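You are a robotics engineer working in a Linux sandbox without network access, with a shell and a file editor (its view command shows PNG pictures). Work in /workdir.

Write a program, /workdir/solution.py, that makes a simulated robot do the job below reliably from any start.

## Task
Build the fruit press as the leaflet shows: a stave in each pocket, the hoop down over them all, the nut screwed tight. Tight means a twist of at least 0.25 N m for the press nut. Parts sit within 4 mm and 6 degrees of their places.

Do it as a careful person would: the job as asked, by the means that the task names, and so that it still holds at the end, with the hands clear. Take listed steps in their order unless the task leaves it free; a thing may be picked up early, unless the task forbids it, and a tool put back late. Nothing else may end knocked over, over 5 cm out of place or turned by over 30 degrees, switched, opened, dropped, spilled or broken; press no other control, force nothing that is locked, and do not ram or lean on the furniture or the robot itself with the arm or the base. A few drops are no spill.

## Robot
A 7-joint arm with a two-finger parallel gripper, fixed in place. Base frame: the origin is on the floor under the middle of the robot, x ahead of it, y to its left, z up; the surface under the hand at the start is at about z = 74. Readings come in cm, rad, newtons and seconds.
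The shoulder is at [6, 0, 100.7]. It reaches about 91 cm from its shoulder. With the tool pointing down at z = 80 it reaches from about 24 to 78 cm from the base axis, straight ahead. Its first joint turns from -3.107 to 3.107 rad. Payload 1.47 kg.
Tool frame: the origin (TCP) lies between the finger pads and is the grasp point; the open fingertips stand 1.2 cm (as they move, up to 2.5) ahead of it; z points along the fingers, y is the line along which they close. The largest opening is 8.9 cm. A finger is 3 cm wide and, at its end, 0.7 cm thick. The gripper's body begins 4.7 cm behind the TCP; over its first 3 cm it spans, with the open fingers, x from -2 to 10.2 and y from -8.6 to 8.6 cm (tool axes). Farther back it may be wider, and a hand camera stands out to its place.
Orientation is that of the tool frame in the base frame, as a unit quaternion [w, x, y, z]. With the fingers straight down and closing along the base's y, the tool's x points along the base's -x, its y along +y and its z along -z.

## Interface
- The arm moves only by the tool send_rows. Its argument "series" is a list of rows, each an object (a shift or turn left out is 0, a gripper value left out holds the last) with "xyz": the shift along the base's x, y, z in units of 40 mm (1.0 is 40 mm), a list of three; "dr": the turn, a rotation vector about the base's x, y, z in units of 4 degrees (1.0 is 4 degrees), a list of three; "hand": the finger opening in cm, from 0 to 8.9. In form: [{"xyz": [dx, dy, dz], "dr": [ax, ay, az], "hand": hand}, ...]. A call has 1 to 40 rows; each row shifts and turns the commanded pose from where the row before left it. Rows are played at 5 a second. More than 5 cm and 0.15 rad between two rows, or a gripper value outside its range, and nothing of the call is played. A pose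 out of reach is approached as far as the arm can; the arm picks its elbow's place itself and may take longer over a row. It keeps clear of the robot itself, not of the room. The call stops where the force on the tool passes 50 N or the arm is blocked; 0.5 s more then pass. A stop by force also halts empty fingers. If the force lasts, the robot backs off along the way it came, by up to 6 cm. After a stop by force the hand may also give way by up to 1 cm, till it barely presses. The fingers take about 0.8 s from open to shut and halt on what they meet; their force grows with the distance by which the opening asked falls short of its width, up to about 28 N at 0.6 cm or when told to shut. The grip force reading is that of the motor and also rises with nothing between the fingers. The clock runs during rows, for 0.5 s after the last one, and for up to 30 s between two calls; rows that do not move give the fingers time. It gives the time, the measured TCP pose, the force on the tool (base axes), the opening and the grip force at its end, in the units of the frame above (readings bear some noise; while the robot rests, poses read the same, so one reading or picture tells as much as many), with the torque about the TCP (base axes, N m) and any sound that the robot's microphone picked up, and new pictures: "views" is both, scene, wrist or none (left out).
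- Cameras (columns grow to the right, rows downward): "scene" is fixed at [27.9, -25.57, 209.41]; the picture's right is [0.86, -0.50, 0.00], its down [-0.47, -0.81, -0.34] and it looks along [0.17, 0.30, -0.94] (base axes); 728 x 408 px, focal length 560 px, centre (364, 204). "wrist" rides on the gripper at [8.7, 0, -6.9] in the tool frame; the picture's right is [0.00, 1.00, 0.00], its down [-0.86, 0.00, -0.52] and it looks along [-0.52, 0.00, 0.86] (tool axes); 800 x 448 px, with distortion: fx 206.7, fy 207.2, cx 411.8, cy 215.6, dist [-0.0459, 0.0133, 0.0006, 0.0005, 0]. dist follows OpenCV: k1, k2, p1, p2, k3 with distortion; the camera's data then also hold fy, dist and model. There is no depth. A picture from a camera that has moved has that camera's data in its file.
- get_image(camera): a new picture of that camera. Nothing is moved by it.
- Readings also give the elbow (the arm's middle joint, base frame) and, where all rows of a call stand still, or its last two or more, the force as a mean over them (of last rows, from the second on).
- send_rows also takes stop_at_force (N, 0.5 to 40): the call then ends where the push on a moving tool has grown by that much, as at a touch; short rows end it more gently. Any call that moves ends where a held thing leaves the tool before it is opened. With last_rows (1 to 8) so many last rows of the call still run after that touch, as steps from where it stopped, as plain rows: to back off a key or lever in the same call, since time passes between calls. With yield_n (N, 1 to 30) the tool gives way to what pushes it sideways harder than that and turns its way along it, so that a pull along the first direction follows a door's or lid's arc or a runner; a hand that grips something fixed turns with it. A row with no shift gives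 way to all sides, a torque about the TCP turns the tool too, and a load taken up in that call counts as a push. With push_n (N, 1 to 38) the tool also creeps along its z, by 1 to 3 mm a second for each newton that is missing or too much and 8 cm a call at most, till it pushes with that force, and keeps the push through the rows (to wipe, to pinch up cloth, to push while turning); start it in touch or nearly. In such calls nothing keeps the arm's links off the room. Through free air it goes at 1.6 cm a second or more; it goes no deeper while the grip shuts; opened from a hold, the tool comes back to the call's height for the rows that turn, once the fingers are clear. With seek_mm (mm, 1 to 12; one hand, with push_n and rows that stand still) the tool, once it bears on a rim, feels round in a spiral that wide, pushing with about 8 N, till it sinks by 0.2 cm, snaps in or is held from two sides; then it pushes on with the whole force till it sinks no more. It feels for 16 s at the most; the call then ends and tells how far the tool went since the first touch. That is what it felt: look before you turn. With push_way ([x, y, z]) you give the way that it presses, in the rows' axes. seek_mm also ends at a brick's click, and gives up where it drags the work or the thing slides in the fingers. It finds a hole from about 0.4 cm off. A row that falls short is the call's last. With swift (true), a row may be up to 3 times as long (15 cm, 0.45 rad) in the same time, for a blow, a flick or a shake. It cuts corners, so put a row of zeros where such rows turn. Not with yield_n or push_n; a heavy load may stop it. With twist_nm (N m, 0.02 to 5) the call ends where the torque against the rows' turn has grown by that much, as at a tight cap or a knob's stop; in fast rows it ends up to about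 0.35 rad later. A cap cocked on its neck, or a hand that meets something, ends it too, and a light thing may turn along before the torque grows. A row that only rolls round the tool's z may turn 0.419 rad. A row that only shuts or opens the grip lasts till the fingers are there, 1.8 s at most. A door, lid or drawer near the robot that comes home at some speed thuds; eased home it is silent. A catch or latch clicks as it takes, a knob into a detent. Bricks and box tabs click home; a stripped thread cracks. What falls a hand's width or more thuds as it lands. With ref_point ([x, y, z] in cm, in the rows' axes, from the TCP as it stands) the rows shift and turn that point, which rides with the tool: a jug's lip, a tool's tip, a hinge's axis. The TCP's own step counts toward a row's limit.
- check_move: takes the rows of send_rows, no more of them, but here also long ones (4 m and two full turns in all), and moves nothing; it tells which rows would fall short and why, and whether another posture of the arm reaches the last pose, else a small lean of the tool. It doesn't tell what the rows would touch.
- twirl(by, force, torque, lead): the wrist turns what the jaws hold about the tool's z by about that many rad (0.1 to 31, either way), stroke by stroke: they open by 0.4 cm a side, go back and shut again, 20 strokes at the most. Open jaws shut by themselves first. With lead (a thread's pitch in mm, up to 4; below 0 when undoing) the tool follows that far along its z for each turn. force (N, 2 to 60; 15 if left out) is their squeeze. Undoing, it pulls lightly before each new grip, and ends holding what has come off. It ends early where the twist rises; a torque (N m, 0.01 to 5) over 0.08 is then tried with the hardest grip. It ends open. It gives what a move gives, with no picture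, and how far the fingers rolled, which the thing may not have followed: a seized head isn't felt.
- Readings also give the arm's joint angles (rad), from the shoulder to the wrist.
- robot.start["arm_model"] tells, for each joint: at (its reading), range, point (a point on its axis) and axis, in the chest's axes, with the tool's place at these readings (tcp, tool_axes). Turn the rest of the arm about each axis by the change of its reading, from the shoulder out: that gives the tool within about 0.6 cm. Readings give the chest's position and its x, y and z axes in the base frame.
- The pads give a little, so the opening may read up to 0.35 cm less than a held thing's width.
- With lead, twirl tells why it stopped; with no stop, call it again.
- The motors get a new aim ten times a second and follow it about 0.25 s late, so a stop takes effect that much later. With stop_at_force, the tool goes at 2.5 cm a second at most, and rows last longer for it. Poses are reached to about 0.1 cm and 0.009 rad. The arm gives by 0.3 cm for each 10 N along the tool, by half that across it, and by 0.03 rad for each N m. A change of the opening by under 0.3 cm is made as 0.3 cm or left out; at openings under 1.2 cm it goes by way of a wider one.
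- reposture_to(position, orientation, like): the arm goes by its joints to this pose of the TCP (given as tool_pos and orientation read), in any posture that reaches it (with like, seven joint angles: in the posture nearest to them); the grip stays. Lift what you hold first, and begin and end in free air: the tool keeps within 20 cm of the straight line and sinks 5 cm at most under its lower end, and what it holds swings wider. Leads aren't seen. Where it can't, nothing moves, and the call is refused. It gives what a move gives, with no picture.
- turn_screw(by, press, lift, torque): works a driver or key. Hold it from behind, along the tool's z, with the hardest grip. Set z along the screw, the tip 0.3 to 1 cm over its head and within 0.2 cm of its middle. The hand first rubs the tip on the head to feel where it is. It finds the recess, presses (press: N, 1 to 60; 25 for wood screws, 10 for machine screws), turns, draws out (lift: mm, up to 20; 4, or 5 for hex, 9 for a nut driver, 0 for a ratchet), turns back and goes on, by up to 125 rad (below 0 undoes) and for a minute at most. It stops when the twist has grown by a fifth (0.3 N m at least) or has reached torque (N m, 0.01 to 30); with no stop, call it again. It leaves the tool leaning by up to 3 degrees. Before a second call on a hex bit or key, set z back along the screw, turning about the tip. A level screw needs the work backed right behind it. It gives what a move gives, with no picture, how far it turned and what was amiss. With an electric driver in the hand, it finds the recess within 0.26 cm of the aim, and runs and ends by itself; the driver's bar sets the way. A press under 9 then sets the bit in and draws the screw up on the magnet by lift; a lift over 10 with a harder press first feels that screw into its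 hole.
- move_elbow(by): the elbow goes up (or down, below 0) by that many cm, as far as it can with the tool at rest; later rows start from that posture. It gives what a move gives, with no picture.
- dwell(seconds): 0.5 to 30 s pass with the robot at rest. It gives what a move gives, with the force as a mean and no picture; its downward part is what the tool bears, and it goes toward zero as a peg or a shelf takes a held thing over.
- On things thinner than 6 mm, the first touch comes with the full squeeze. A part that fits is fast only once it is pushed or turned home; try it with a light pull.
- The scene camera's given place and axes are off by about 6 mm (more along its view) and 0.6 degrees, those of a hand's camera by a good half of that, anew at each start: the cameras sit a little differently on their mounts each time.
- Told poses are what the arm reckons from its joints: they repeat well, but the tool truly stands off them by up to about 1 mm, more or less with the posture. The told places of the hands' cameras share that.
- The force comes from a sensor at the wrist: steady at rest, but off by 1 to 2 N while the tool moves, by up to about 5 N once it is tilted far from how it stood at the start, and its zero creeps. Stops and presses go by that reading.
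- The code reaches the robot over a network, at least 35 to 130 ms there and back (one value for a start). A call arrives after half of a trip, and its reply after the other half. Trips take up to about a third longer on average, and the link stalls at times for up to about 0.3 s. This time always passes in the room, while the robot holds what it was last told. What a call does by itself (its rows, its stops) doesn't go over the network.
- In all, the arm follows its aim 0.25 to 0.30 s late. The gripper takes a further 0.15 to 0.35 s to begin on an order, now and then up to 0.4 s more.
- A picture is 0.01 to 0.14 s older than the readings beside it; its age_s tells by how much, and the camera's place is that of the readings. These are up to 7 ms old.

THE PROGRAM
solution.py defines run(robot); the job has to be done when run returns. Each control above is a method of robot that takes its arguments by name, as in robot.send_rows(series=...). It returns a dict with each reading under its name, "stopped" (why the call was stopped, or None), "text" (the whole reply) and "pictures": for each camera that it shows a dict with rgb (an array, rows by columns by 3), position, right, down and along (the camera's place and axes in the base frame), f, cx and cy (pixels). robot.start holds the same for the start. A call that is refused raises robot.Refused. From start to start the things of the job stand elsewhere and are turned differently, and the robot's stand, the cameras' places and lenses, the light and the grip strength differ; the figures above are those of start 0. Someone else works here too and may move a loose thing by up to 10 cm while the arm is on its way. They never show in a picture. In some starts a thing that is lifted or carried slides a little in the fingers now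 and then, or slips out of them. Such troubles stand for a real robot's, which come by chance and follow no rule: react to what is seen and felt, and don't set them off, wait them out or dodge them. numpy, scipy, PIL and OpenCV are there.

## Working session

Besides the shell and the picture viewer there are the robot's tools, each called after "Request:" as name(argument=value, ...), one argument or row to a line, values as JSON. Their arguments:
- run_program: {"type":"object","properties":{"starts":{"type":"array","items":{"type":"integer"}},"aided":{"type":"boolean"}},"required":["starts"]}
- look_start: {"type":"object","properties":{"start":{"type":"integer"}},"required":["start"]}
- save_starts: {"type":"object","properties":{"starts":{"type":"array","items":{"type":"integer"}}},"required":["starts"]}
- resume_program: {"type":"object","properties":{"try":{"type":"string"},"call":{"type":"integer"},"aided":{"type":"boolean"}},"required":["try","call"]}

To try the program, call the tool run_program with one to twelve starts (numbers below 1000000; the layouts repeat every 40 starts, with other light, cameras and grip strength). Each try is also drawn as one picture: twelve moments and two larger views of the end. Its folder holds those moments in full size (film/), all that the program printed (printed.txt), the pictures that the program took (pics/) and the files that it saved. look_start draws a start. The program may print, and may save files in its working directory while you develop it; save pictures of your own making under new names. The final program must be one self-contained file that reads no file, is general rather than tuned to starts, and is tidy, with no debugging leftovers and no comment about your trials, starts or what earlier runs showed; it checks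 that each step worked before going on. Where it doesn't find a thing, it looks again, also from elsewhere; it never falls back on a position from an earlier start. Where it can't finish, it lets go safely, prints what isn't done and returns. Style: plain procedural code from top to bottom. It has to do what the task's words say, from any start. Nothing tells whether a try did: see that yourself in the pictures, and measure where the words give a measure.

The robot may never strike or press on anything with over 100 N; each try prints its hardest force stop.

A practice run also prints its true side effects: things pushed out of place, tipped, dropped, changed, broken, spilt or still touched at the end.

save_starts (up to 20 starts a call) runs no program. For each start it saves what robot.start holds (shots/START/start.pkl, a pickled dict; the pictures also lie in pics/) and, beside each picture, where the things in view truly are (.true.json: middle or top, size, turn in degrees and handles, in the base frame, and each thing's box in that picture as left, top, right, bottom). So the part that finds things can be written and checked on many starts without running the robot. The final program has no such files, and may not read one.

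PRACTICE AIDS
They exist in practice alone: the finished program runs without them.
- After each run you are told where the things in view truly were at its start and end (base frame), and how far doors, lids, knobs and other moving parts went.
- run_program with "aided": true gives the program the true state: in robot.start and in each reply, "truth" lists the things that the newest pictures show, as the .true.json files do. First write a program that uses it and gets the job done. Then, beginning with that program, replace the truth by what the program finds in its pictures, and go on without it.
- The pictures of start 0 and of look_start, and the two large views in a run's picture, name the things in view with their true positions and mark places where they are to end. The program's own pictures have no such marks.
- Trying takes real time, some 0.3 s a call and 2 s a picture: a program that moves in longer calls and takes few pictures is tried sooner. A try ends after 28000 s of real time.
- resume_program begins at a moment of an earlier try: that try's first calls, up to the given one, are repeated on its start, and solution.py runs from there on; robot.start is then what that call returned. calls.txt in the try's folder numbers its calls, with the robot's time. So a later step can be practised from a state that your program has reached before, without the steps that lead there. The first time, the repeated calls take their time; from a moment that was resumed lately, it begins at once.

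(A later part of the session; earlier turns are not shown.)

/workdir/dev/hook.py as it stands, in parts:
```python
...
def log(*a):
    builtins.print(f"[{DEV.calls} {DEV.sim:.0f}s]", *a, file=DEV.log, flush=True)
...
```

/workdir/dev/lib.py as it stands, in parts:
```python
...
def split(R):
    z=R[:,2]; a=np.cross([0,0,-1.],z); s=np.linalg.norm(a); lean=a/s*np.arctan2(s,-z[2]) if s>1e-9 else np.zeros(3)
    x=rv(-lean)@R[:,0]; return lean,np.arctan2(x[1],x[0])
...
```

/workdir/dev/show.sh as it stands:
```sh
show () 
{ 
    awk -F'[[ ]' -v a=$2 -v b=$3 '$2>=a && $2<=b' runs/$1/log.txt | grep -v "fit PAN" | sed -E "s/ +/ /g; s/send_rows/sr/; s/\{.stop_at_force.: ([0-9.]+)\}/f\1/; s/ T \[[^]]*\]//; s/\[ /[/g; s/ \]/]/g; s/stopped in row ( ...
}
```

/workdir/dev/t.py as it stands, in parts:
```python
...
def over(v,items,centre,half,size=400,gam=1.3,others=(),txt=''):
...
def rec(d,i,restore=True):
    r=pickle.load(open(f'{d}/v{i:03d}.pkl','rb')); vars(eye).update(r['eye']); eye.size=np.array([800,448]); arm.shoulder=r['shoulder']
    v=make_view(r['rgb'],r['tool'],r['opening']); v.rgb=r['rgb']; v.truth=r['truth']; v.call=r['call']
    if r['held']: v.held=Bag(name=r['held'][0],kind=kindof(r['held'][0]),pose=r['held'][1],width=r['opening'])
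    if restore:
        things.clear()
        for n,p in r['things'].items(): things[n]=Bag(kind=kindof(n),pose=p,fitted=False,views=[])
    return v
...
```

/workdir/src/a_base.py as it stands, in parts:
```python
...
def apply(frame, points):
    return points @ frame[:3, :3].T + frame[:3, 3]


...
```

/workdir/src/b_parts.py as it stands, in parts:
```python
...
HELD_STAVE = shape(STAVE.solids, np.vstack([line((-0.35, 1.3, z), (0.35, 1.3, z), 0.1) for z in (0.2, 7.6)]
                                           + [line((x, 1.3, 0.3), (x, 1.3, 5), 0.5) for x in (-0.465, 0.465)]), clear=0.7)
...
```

View /tmp/m.png

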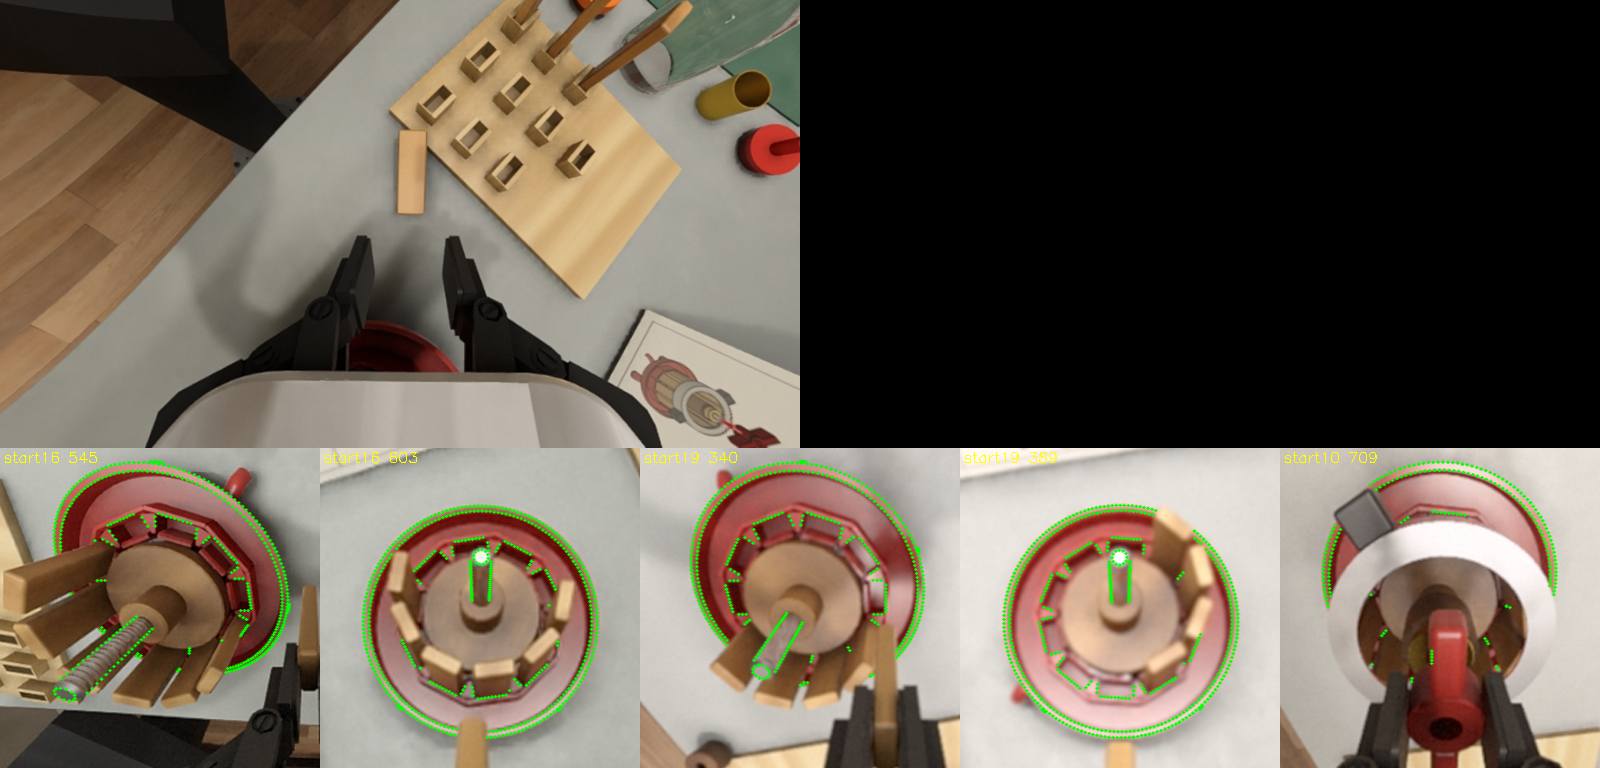

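```bash
cd /workdir; . dev/show.sh; show 024_start16 522 545 | grep -vE "STEP| pic " | sed -E 's/ J \[[^]]*\]//' | cut -c1-130 | tail -22; show 024_start16 601 622 | grep -E "fit HELD|STOP|PRINT|f10" | sed -E 's/ J \[[^]]*\]//' | cut -c1-130 | tail; echo; show 024_start19 332 415 | grep -vE "STEP| pic |fit HELD" | sed -E 's/ J \[[^]]*\]//' | cut -c1-130 | awk 'NR<16 || NR>66'; grep -E "^\[340 .*HELD" runs/024_start19/log.txt | sort -k16 -t' ' | awk '{print $NF, $0}' | sort -rn | head -3 | sed -E "s/ +/ /g"
cat > /tmp/a.py <<'E'
exec(open('/workdir/dev/t.py').read())
def pic(d,call): return [int(l.split()[-1]) for l in open(d+'/log.txt') if ' pic ' in l and int(l[1:].split()[0])<=int(call)][-1]
ims=[]
for d,c in (('runs/024_start16',545),('runs/024_start16',616),('runs/024_start19',340),('runs/024_start19',403)):
    v=rec(d,pic(d,c)); f=v.tool@v.held.pose; ims.append(over(v,[(HELD_STAVE,f)],apply(f,np.array([0,1.3,4.5])),4.5,400,txt=f'{d[-7:]} {v.call}'))
cv2.imwrite('/tmp/m.png',np.hstack(ims))
E
python3 /tmp/a.py
```

```text
[523 1200s] sr 9 [50.26, 11.29, 97.66] F [-0.4, 0.1, 0.6] w 0.99 
[524 1201s] sr 2 [50.25, 11.29, 97.64] F [-0.5, 0.2, 0.6] w 0.99 
[525 1205s] sr 13 [38.67, 8.64, 91.55] F [-0.6, 0.2, 0.6] w 8.88 
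[527 1208s] sr 11 [50.48, 11.7, 91.52] F [-0.7, 0.3, 0.3] w 8.88 
[528 1208s] LOCATE stave 3 14 [47.15 12.53 73.99 139.04 0.] 1.05 7s truth off 0.06 tilt 0 next [0.52, 0.48]
[529 1218s] sr 12 [43.47, 13.35, 84.97] F [0.0, 0.1, 0.9] w 8.88 
[531 1220s] move_elbow 0 {'by': 10} [43.48, 13.35, 84.99] F [-0.2, 0.2, 0.8] w 8.88 
[532 1224s] sr 16 f10 [43.46, 13.36, 92.33] F [-0.1, -0.2, 0.8] w 8.88 
[533 1225s] reposture_to 0 [43.41, 13.35, 92.38] F [-0.1, -0.1, 0.8] w 8.88 
[534 1228s] sr 13 [46.82, 12.78, 88.4] F [-0.5, 0.1, 0.7] w 8.88 
[535 1228s] LOCATE stave 3 4 [47.08 12.51 73.99 138.59 0.] 1.06 0s truth off 0.12 tilt 0 next [0.0]
[535 1228s] PLAN stave 3 [47.08 12.51 73.99 -41.41 0.] w 1.0 pitch 0 goal [57.08 17.7 77.4 -39.69 0.] True
[536 1230s] sr 2 [46.83, 12.74, 88.54] F [-0.6, -0.2, 0.5] w 8.88 
[537 1232s] sr 11 [46.46, 11.8, 89.17] F [-0.8, 0.0, 0.5] w 2.55 
[538 1232s] fit STAVE 1 [47.08 12.51 73.99 -41.41 0.] -> [47.15 12.52 73.99 -41.35 0.01] 0.79
[539 1234s] sr 4 [46.52, 11.71, 85.12] F [-0.8, 0.0, 0.5] w 2.55 
[540 1237s] sr 11 f6 [46.52, 11.73, 82.16] F [-0.6, 0.0, 0.6] w 2.55 
[541 1238s] sr 3 [46.53, 11.73, 82.18] F [-0.5, 0.0, 0.6] w 2.55 
[542 1239s] sr 1 [46.53, 11.73, 82.17] F [-0.5, 0.0, 0.7] w 0.99 
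[543 1241s] sr 6 [46.48, 11.73, 84.33] F [-0.6, -0.1, 0.2] w 0.99 
[544 1245s] sr 18 [60.47, 13.54, 87.93] F [-0.7, 0.1, 0.4] w 0.99 
[545 1245s] fit HELD_STAVE 1 [61.1 14.26 79.74 -39.69 0.36] -> [61.11 14.29 79.82 -39.7 0.63] 0.76
[601 1339s] PRINT stave 3: it does not go in
[613 1372s] fit HELD_STAVE 1 [61.21 14.15 79.79 -39.59 0.11] -> [60.96 13.81 79.71 -39.6 2.16] 0.71
[620 1384s] sr 11 f10 [56.75, 17.1, 87.52] F [-0.7, -0.1, 1.3] w 0.99 STOP10

[332 808s] fit STAVE 1 [28.68 34.24 75. 44.13 0.02] -> [28.64 34.27 75.01 44.14 0.01] 0.65
[333 810s] sr 4 [28.59, 34.27, 86.19] F [-1.6, 0.2, -1.1] w 2.6 
[334 813s] sr 11 f6 [28.64, 34.26, 83.19] F [-1.3, 0.4, -1.0] w 2.6 
[335 814s] sr 3 [28.65, 34.27, 83.22] F [-1.3, 0.4, -0.9] w 2.6 
[336 815s] sr 1 [28.65, 34.27, 83.21] F [-1.3, 0.4, -0.9] w 1.01 
[337 817s] sr 6 [28.66, 34.3, 85.34] F [-1.3, 0.3, -1.2] w 1.01 
[338 818s] move_elbow 0 {'by': 10} [28.67, 34.28, 85.42] F [-1.3, 0.4, -1.0] w 1.01 
[339 825s] sr 30 [62.57, 38.53, 93.76] F [-1.3, 0.3, -0.9] w 1.01 
[341 830s] sr 4 [62.31, 38.71, 93.86] F [-1.1, 0.0, -0.9] w 1.01 
[342 831s] sr 3 f8 [61.68, 38.3, 93.84] F [-0.9, 0.2, -0.8] w 1.01 
[343 835s] sr 16 f6 [61.67, 38.25, 87.99] F [-1.1, 0.3, -0.8] w 1.01 
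[344 837s] sr 5 [61.68, 38.26, 87.64] F [-1.0, 0.3, -0.9] w 1.01 
[345 838s] sr 3 [61.69, 38.26, 87.66] F [-0.9, 0.3, -1.0] w 1.01 
[346 841s] sr 11 f10 [61.76, 38.38, 87.12] F [-2.4, -1.4, 6.2] w 1.01 
[347 842s] sr 5 [61.62, 38.48, 87.71] F [-0.9, 0.2, -0.8] w 1.01 
[403 962s] sr 14 f6 [61.39, 38.94, 88.61] F [-0.8, 0.3, -0.9] w 1.01 
[404 964s] sr 5 [61.36, 38.95, 88.33] F [-1.0, 0.3, -0.9] w 1.01 
[405 965s] sr 3 [61.36, 38.95, 88.34] F [-1.0, 0.3, -1.0] w 1.01 
[406 966s] sr 3 [61.36, 38.95, 88.34] F [-1.0, 0.3, -1.0] w 1.01 
[407 967s] sr 3 [61.35, 38.95, 88.34] F [-1.0, 0.1, -0.6] w 1.01 
[408 970s] sr 11 f10 [61.38, 38.9, 87.24] F [-0.9, 0.4, -0.8] w 1.01 
[409 972s] sr 5 f10 [61.45, 38.96, 87.2] F [-1.1, 0.2, -0.6] w 1.01 STOP5
[410 974s] sr 5 f10 [61.51, 39.02, 87.2] F [-0.9, 0.3, -0.6] w 1.01 STOP5
[411 975s] sr 1 [61.52, 39.01, 87.2] F [-1.1, 0.3, -0.6] w 1.6 
[412 976s] sr 6 [61.49, 39.02, 90.96] F [-1.4, 0.4, -0.4] w 1.6 
[413 978s] sr 3 [61.92, 38.17, 89.37] F [-1.0, 0.5, -0.7] w 0.0 
[414 981s] sr 11 f4 [61.85, 38.11, 86.93] F [-1.1, 0.2, -0.4] w 0.0 
[415 982s] sr 4 [61.92, 38.11, 89.9] F [-0.9, 0.3, -0.8] w 0.0 
[415 982s] PRINT stave 0: it is not in its place
0.46 [340 825s] fit HELD_STAVE 1 [63.56 36.8 86.15 30.67 14.23] -> [63.45 36.98 86.2 30.67 13.2 ] 0.46
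0.45 [340 825s] fit HELD_STAVE 1 [63.15 37.49 85.6 30.67 7.07] -> [63.08 37.52 85.69 30.67 6.45] 0.45
0.43 [340 825s] fit HELD_STAVE 1 [63.15 37.49 86. 30.67 7.07] -> [63. 37.67 85.95 30.67 6.94] 0.43
```

View /tmp/m.png

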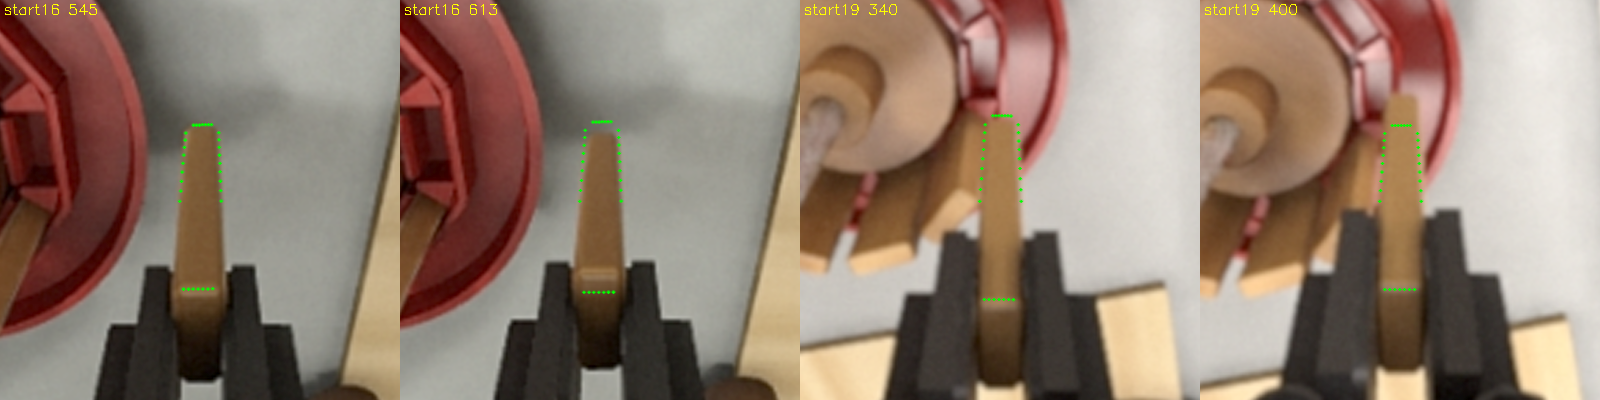

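```bash
cd /workdir && wc -l src/*.py && cat dev/ed.py && cat src/a_base.py src/b_parts.py
```

```text
  170 src/a_base.py
  153 src/b_parts.py
  194 src/c_vision.py
  225 src/d_arm.py
  279 src/e_find.py
  514 src/f_handle.py
  127 src/z_run.py
 1662 total
import re
def sub(f,a,b,n=1):
    s=open(f).read(); assert s.count(a)>=1,(f,a[:60]); assert n==0 or s.count(a)==n,(f,a[:60],s.count(a)); open(f,'w').write(s.replace(a,b))
def fn(f,name,new):
    s=open(f).read(); m=re.search(r'^def %s\(.*?(?=^\S|\Z)'%name,s,re.S|re.M) if False else re.search(r'^def %s\(.*?\n(?=\n\n\S|\n*\Z)'%name,s,re.S|re.M)
    assert m,(f,name); open(f,'w').write(s[:m.start()]+new.strip('\n')+'\n'+s[m.end():])
A,B,C,D,E_,F,Z=['/workdir/src/%s.py'%n for n in 'a_base b_parts c_vision d_arm e_find f_handle z_run'.split()]
"""Build the fruit press: strainer, plate, ten staves, hoop, spacer, washer, wing nut.

Lengths are in cm. A pose is a 4 x 4 matrix in the base frame. Every part is described
by a few rings and boxes, which serve to find its edges in the wrist camera's pictures
and to keep the hand clear of it.
"""
from contextlib import suppress
from functools import lru_cache
from itertools import combinations, islice, product
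from types import SimpleNamespace as Bag

import cv2
import numpy as np
from scipy.spatial.transform import Rotation

TABLE = 74.0
BOARD = 75.0
SOCKET_TOP = 76.5
UP = np.array([0.0, 0.0, 1.0])

arm = Bag()        # the robot, its last reading, its commanded pose and what it holds
eye = Bag()        # the wrist camera's lens and its place on the hand
things = {}        # name -> Bag(kind, pose, fitted) of all that has been found and is not in the hand


class Trouble(Exception):
    """A step did not work."""


class Missing(Exception):
    """A thing was looked for everywhere and not found."""


# ---------------------------------------------------------------- geometry

def rot(vector):
    return cv2.Rodrigues(np.array(vector, float))[0]


def turn_of(matrix):
    return Rotation.from_matrix(matrix[:3, :3]).as_rotvec()


def pose(place=(0, 0, 0), axes=np.eye(3)):
    result = np.eye(4)
    result[:3, :3], result[:3, 3] = axes, place
    return result


def spin(angle):
    return pose(axes=rot(UP * angle))


def inverse(frame):
    return pose(-frame[:3, 3] @ frame[:3, :3], frame[:3, :3].T)


def apply(frame, points):
    return points @ frame[:3, :3].T + frame[:3, 3]


def shifted(frame, shift):
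    return pose(frame[:3, 3] + shift, frame[:3, :3])


def heading(angle):
    return np.array([np.cos(angle), np.sin(angle), 0.0])


def azimuth(vector):
    return np.arctan2(vector[1], vector[0])


def wrap(angle):
    return (angle + np.pi) % (2 * np.pi) - np.pi


def apart(one, other):
    return np.linalg.norm(one[:3, 3] - other[:3, 3])


def tilt_of(frame):
    return np.arccos(np.clip(frame[2, 2], -1, 1))


def levelled(frame, height):
    """The pose stood upright at a height."""
    return pose((*frame[:2, 3], height), rot(UP * azimuth(frame[:3, 0])))


def cells(points):
    """Where points fall on a map of heights."""
    index = np.clip(points[..., :2] * 4 + 440, 0, 879).astype(int)
    return index[..., 0], index[..., 1]


def ring(inner, outer, low, high):
    return Bag(round=True, inner=inner, outer=outer, low=low, high=high)


def box(x, y, z):
    return Bag(round=False, low=np.array([x[0], y[0], z[0]], float), high=np.array([x[1], y[1], z[1]], float))


def line(start, end, step=0.3):
    """Points along a straight edge, each followed by the edge's direction."""
    start, end = np.array(start, float), np.array(end, float)
    length = np.linalg.norm(end - start)
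    count = max(5, round(length / step))
    share = (np.arange(count)[:, None] + 1) / (count + 1)
    return np.c_[start + share * (end - start), np.tile((end - start) / length, (count, 1))]


def circle(radius, z, step=0.3):
    angle = np.linspace(0, 2 * np.pi, max(12, round(2 * np.pi * radius / step)), endpoint=False)
    cos, sin, zero = np.cos(angle), np.sin(angle), 0 * angle
    return np.c_[radius * cos, radius * sin, zero + z, -sin, cos, zero]


def carried(frame, edges):
    return np.c_[apply(frame, edges[:, :3]), edges[:, 3:] @ frame[:3, :3].T]


def edges_of(solids):
    edges = []
    for solid in solids:
        if solid.round:
            edges += [circle(r, z) for r in (solid.inner, solid.outer) if r for z in (solid.low, solid.high)]
            continue
        for corner in np.ndindex(2, 2, 2):
            start = np.where(corner, solid.high, solid.low)
            edges += [line(start, np.where(np.arange(3) == axis, solid.high, start))
                      for axis in range(3) if not corner[axis]]
    return np.vstack(edges)


def skin_of(solids, step):
    """Points all over the solids' surfaces."""
    clouds = []
    for solid in solids:
        low, high = solid.low, solid.high
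        if solid.round:
            low, high = (solid.inner, 0, low), (solid.outer, 2 * np.pi * solid.outer, high)
        scales = [np.linspace(a, b, int((b - a) / step) + 2) for a, b in zip(low, high)]
        grid = np.stack(np.meshgrid(*scales), -1).reshape(-1, 3)
        u, v, w = grid[((grid == low) | (grid == high)).any(1)].T
        clouds.append(np.c_[u * np.cos(v / solid.outer), u * np.sin(v / solid.outer), w] if solid.round else np.c_[u, v, w])
    return np.vstack(clouds)


def blocked(solids, points, viewer):
    """Which of the points the solids hide from the viewer (all in the solids' frame)."""
    way = viewer - points
    way[np.abs(way) < 1e-9] = 1e-9
    hit = np.zeros(len(points), bool)
    for solid in solids:
        axes = slice(2, 3) if solid.round else slice(0, 3)
        one = (solid.low + 0.02 - points[:, axes]) / way[:, axes]
        other = (solid.high - 0.02 - points[:, axes]) / way[:, axes]
        first = np.maximum(np.minimum(one, other).max(1), 0)
        last = np.minimum(np.maximum(one, other).min(1), 1)
        crosses = first < last
        if solid.round:
            flat, flat_way = points[:, :2], way[:, :2]
            nearest = np.clip(-(flat * flat_way).sum(1) / (flat_way ** 2).sum(1), first, last)
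            radius = [np.hypot(*(flat + t[:, None] * flat_way).T) for t in (nearest, first, last)]
            crosses &= (radius[0] < solid.outer - 0.02) & (np.maximum(radius[1], radius[2]) > solid.inner + 0.02)
        hit |= crosses
    return hit

# ---------------------------------------------------------------- the parts and the hand
# A part's frame stands in the middle of its underside.

def shape(solids, edges=None, **more):
    skin = skin_of(solids, 0.2)
    middle = (skin.min(0) + skin.max(0)) / 2
    return Bag(solids=solids, skin=skin, middle=middle, edges=edges_of(solids) if edges is None else edges, **more)


def rectangle(x, y, z, step):
    corners = [(x[0], y[0], z), (x[1], y[0], z), (x[1], y[1], z), (x[0], y[1], z)]
    return np.vstack([line(corners[k - 1], corners[k], step) for k in range(4)])


def pan_edges():
    """The rim, the spindle's tip, and each pocket's outer wall and dividing wedges."""
    pocket = np.vstack([line((5.87, -1.3, 5.18), (5.87, 1.3, 5.18))]
                       + [line((4.8, side, 5.0), (5.7, side, 5.0))[::2] for side in (1.335, -1.335)])
    return np.vstack([circle(8.71, 4.56), circle(8.28, 4.62), circle(0.4, 14.58)]
                     + [carried(spin(k * np.pi / 5), pocket) for k in range(10)])


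def fingertip(opening):
    """How far the fingertips stand ahead of the TCP."""
    return np.sqrt(5.5 ** 2 - (opening / 2 - 0.894) ** 2) - 3.0


def hand_solids(opening):
    """Fingers, knuckles and palm in the tool frame."""
    tip, half = fingertip(opening), opening / 2
    solids = []
    for side in (1, -1):
        for inner, outer, back, front in ((0, 0.7, 1.7, 0), (0, 1.3, 4, 1.7), (0, 2.1, 6.5, 4), (-0.3, 4.2, 9, 5.8)):
            solids.append(box((-1.5, 1.5), sorted((side * (half + inner), side * (half + outer))), (tip - back, tip - front)))
    return solids + [box((-2, 2), (-5, 5), (-9, -4.7))]


def pinch(site, width, patch, depth, turns, seating=(), least=0.4, centring=0.4):
    """The ways to pinch a part at one site, each with the tool's pose in the part's frame.

    site: a point at the top of the gripped faces, which lie across the part's y; patch: their
    half width and height; depth: how far below the site the fingertips may go; turns: the turns
    of the part that bring like faces there. The tool may be pitched about the closing line;
    seating is the range of pitches, in degrees, with which the part can be put in its place;
    least is the shortest stretch of the faces that the pads must cover.
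    """
    spots = np.stack(np.meshgrid(np.linspace(-patch[0], patch[0], 7), 0, np.linspace(0, patch[1], 25)), -1).reshape(-1, 3)
    brim = np.linspace((-4, 0, 0.1), (4, 0, 0.1), 81)
    tip, grips = fingertip(width), []
    for degrees in np.arange(-90, 91, 7.5):
        pitch = np.radians(degrees)
        for across in np.arange(-2, 2.1, 0.25):
            for spare in (0, 0.35) if seating else (0, 0.35, 0.7, 1.05):
                tool = pose((across, 0, depth - spare - 1.5 * abs(np.sin(pitch))), rot((0, pitch, 0))) @ pose((0, 0, -tip))
                x, _, z = apply(inverse(tool), spots).T
                on_pad = (abs(x) < 1.35) & (z < tip - 0.08) & (z > tip - 2.8)
                contact = np.ptp(z[on_pad]) + (patch[0] == 0) * np.ptp(x[on_pad]) if on_pad.any() else 0
                if contact < least or z.min() < -3:
                    continue
                x, _, z = apply(inverse(tool), brim).T
                beside = brim[(abs(x) < 1.5) & (z < tip), 0]
                lopsided = abs(beside.mean()) if len(beside) and abs(degrees) < 65 else 0.5
                cost = 0.5 / contact + centring * lopsided + 0.4 * spare + pitch ** 2
                seats = bool(seating) and seating[0] <= degrees <= seating[1]
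                grips += [Bag(tool=turn @ pose(site, rot((0, np.pi, 0))) @ tool, width=width, cost=cost, pitch=pitch, seats=seats)
                          for turn in turns]
    return grips


def spins(count):
    return [spin(2 * np.pi * k / count) for k in range(count)]


def upside_down(height):
    return pose((0, 0, height), rot((np.pi, 0, 0)))


def tipped(degrees, directions):
    return [pose(axes=rot(heading(2 * np.pi * k / directions) * np.radians(degrees))) for k in range(directions)]


def tumbled(most, step, turns):
    """Attitudes tipped by up to `most` degrees, `step` degrees apart, each with a number of turns within a half turn."""
    return [spin(angle) @ pose(axes=rot((0, tip, 0))) @ turn
            for tip in np.radians(np.arange(0, most + 1, step))
            for angle in np.linspace(0, 2 * np.pi, max(1, round(360 * np.sin(tip) / step)), endpoint=False)
            for turn in spins(2 * turns)[:turns]]


SOCKETS = [(x, y) for y in (-6.4, 0, 6.4) for x in (-4.5, 0, 4.5)] + [(9, 0)]
SPINDLE_TOP, PAN_RADIUS, PAN_UNDERSIDE = 14.55, 9.0, 2.8
QUARTER = np.pi / 2
ON_SIDE = pose(axes=rot((QUARTER, 0, 0)))
ON_FACE = pose(axes=rot((0, QUARTER, 0)))
BODY = [box((-2, 10.4), (-4.5, 4.5), (-12, -4.7)), box((-4.5, 4.5), (-5, 5), (-28, -7.7))]

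# Colours: log(red / green), log(green / blue), and how far a pixel may be from these.
WOOD, GREY, RED, BRASS = (0.27, 0.34, 0.22), (0.01, 0.04, 0.2), (0.9, 0.2, 0.55), (0.2, 0.6, 0.5)

# rests: the attitudes in which a thing is first looked for; falls: those that it may have after a fall;
# clear: how well its edges usually show;
# alike: the turns that leave a part's seat the same; twins: further frames in which it may be gripped.
PAN = shape([ring(0, 8.2, 2.8, 3.4), ring(8.2, 8.8, 2.8, 4.55), ring(4.35, 4.55, 4.4, 5.05), ring(5.95, 6.15, 4.4, 5.05),
             ring(0, 0.57, 3.4, 14.4), box((-0.55, 0.55), (-10.4, -8.2), (1.5, 2.9))], pan_edges(), rests=spins(40)[:4], clear=0.8,
            twins=[], grips=pinch((0, 0, 14.4), 1.1, (0, 4), 3.5, spins(24), least=1.0))
TRAY = shape([box((-16.45, 16.45), (-11.93, 11.93), (0.9, 1))], rectangle((-16.45, 16.45), (-11.93, 11.93), 1, 1.0),
             rests=spins(120)[:60], clear=0.62)
RACK = shape([box((-7.4, 19.4), (-9.45, 9.45), (0.9, 1))] + [box((x - 1.05, x + 1.05), (y - 1.6, y + 1.6), (1, 2.5)) for x, y in SOCKETS],
             np.vstack([rectangle((-7.4, 19.4), (-9.45, 9.45), 1, 1.0)]
                       + [line((x + side, y - 1.3, 8.53), (x + side, y + 1.3, 8.53)) for x, y in SOCKETS for side in (-0.45, 0.45)]),
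             rests=spins(120), clear=0.7)
STRAINER = shape([ring(0.6, 4.1, 0.05, 0.22), ring(0.6, 1.17, 0.22, 1.4)], rests=spins(1) + tipped(12, 6), falls=tumbled(72, 12, 1),
                 clear=0.7, colour=GREY, alike=spins(24), twins=[], grips=pinch((0, 0, 1.4), 2.35, (0, 1.15), 1.0, spins(24), (-15, 60)))
PLATE = shape([ring(0.6, 4.18, 0.1, 1.37), ring(0.6, 1.48, 1.37, 4.18)], rests=spins(1) + tipped(12, 6), falls=tumbled(108, 12, 1),
              clear=0.8, colour=WOOD, alike=spins(24), twins=[], grips=pinch((0, 0, 4.18), 3.0, (0, 2.8), 2.2, spins(24), (-15, 60)))
SPACER = shape([ring(0.8, 2.09, 0.1, 3.1)], rests=spins(1) + tipped(25, 8) + tipped(90, 24)[:12], falls=tumbled(90, 15, 1),
               clear=0.8, colour=WOOD, alike=spins(24), twins=[upside_down(3.2)],
               grips=pinch((0, 0, 3.2), 4.2, (0, 3.2), 2.3, spins(24), (-23, 60)))
WASHER = shape([ring(0.75, 1.69, 0.04, 0.78)], rests=spins(1) + tipped(20, 8) + tipped(38, 12), falls=tumbled(90, 15, 1),
               clear=0.8, colour=BRASS, alike=spins(24), twins=[upside_down(0.8)],
               grips=pinch((0, 0, 0.8), 3.35, (0, 0.8), 0.68, spins(24), (-23, 60)))
NUT = shape([ring(0.6, 1.48, 0.05, 2.36), box((1.4, 4.15), (-0.52, 0.52), (0.92, 2.3)), box((-4.15, -1.4), (-0.52, 0.52), (0.92, 2.3))],
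            rests=[tip @ turn for tip in spins(1) + tipped(25, 6) for turn in spins(24)[:12]]
            + [turn @ pose(axes=rot((0, roll, 0))) @ ON_SIDE for roll in (-0.23, 0.23) for turn in spins(24)],
            falls=tumbled(180, 18, 10), clear=0.7, colour=RED, alike=spins(2), twins=[],
            grips=pinch((0, 0, 2.4), 3.0, (0, 2.4), 1.8, spins(2), (0, 0))
            + pinch((0, 0, 2.3), 8.3, (0.4, 1.4), 2.0, spins(4)[1::2], least=0.7)
            + pinch((0, 0, 2.3), 8.3, (1.2, 1.4), 2.3, [spin(a) for a in (1.35, 1.79, -1.35, -1.79)], least=2.2)
            + pinch((0, 0, 1.5), 2.4, (0.9, 2.4), 2.4, [turn @ pose((0, 0, 1.2)) @ ON_SIDE @ swap for turn in spins(2) for swap in spins(2)]))
HOOP = shape([ring(6.13, 6.37, 0, 1.76), ring(4.75, 6.37, 1.6, 1.82),
              box((6.3, 8.4), (-1.1, 1.1), (0.4, 1.6)), box((-8.4, -6.3), (-1.1, 1.1), (0.4, 1.6))],
             rests=spins(24)[:12], falls=tumbled(60, 10, 6), clear=0.7, colour=GREY, alike=spins(2), twins=[],
             grips=pinch((0, 5.45, 1.8), 1.75, (0, 1.8), 1.4,
                         [spin(np.radians(a + b)) for a in (-54, -18, 18, 54) for b in (0, 180)], (-23, 60), centring=2.5))
STAVE = shape([box((-0.45, 0.45), (-1.25, 1.25), (0.06, 7.54))],
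              rests=spins(24)[:12] + [turn @ side for side in (ON_SIDE, ON_FACE) for turn in spins(36)[:18]],
              falls=tumbled(90, 11.25, 6), clear=0.65, colour=WOOD, alike=spins(2),
              twins=[spin(np.pi), upside_down(7.6), spin(np.pi) @ upside_down(7.6)],
              grips=pinch((0, 0, 7.6), 1.0, (1.3, 3), 1.9, [spin(-QUARTER)], (0, 0))
              + pinch((0, 0, 7.6), 2.6, (0.5, 3), 2.6, spins(1))
              + pinch((0, 0, 1.3), 7.6, (0.5, 2.6), 2.2, [pose((0, 0, 3.8)) @ ON_SIDE]))
# The rack as it looks whatever staves have left it, and the hoop's lugs alone, which tell its turn.
BARE_RACK = shape(RACK.solids, np.vstack([rectangle((-7.4, 19.4), (-9.45, 9.45), 1, 1.0)]
                                         + [rectangle((x - 1.05, x + 1.05), (y - 1.6, y + 1.6), 2.5, 1.0) for x, y in SOCKETS]), clear=0.55)
LUGS = shape(HOOP.solids, edges_of(HOOP.solids[2:]))
# Other things stand on the table beyond the rack; the hand keeps above them.
CLUTTER = shape([box((-14, 26), (11, 45), (11.9, 12))])
# Of a stave in the hand, the camera sees only one narrow side, with rounded corners.
HELD_STAVE = shape(STAVE.solids, np.vstack([line((-0.35, 1.3, z), (0.35, 1.3, z), 0.1) for z in (0.2, 7.6)]
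                                           + [line((x, 1.3, 0.3), (x, 1.3, 5), 0.5) for x in (-0.465, 0.465)]), clear=0.7)
STAVES = [f"stave {number}" for number in range(10)]
PARTS = {"hoop": HOOP, "plate": PLATE, "strainer": STRAINER, "nut": NUT, "spacer": SPACER, "washer": WASHER}
```

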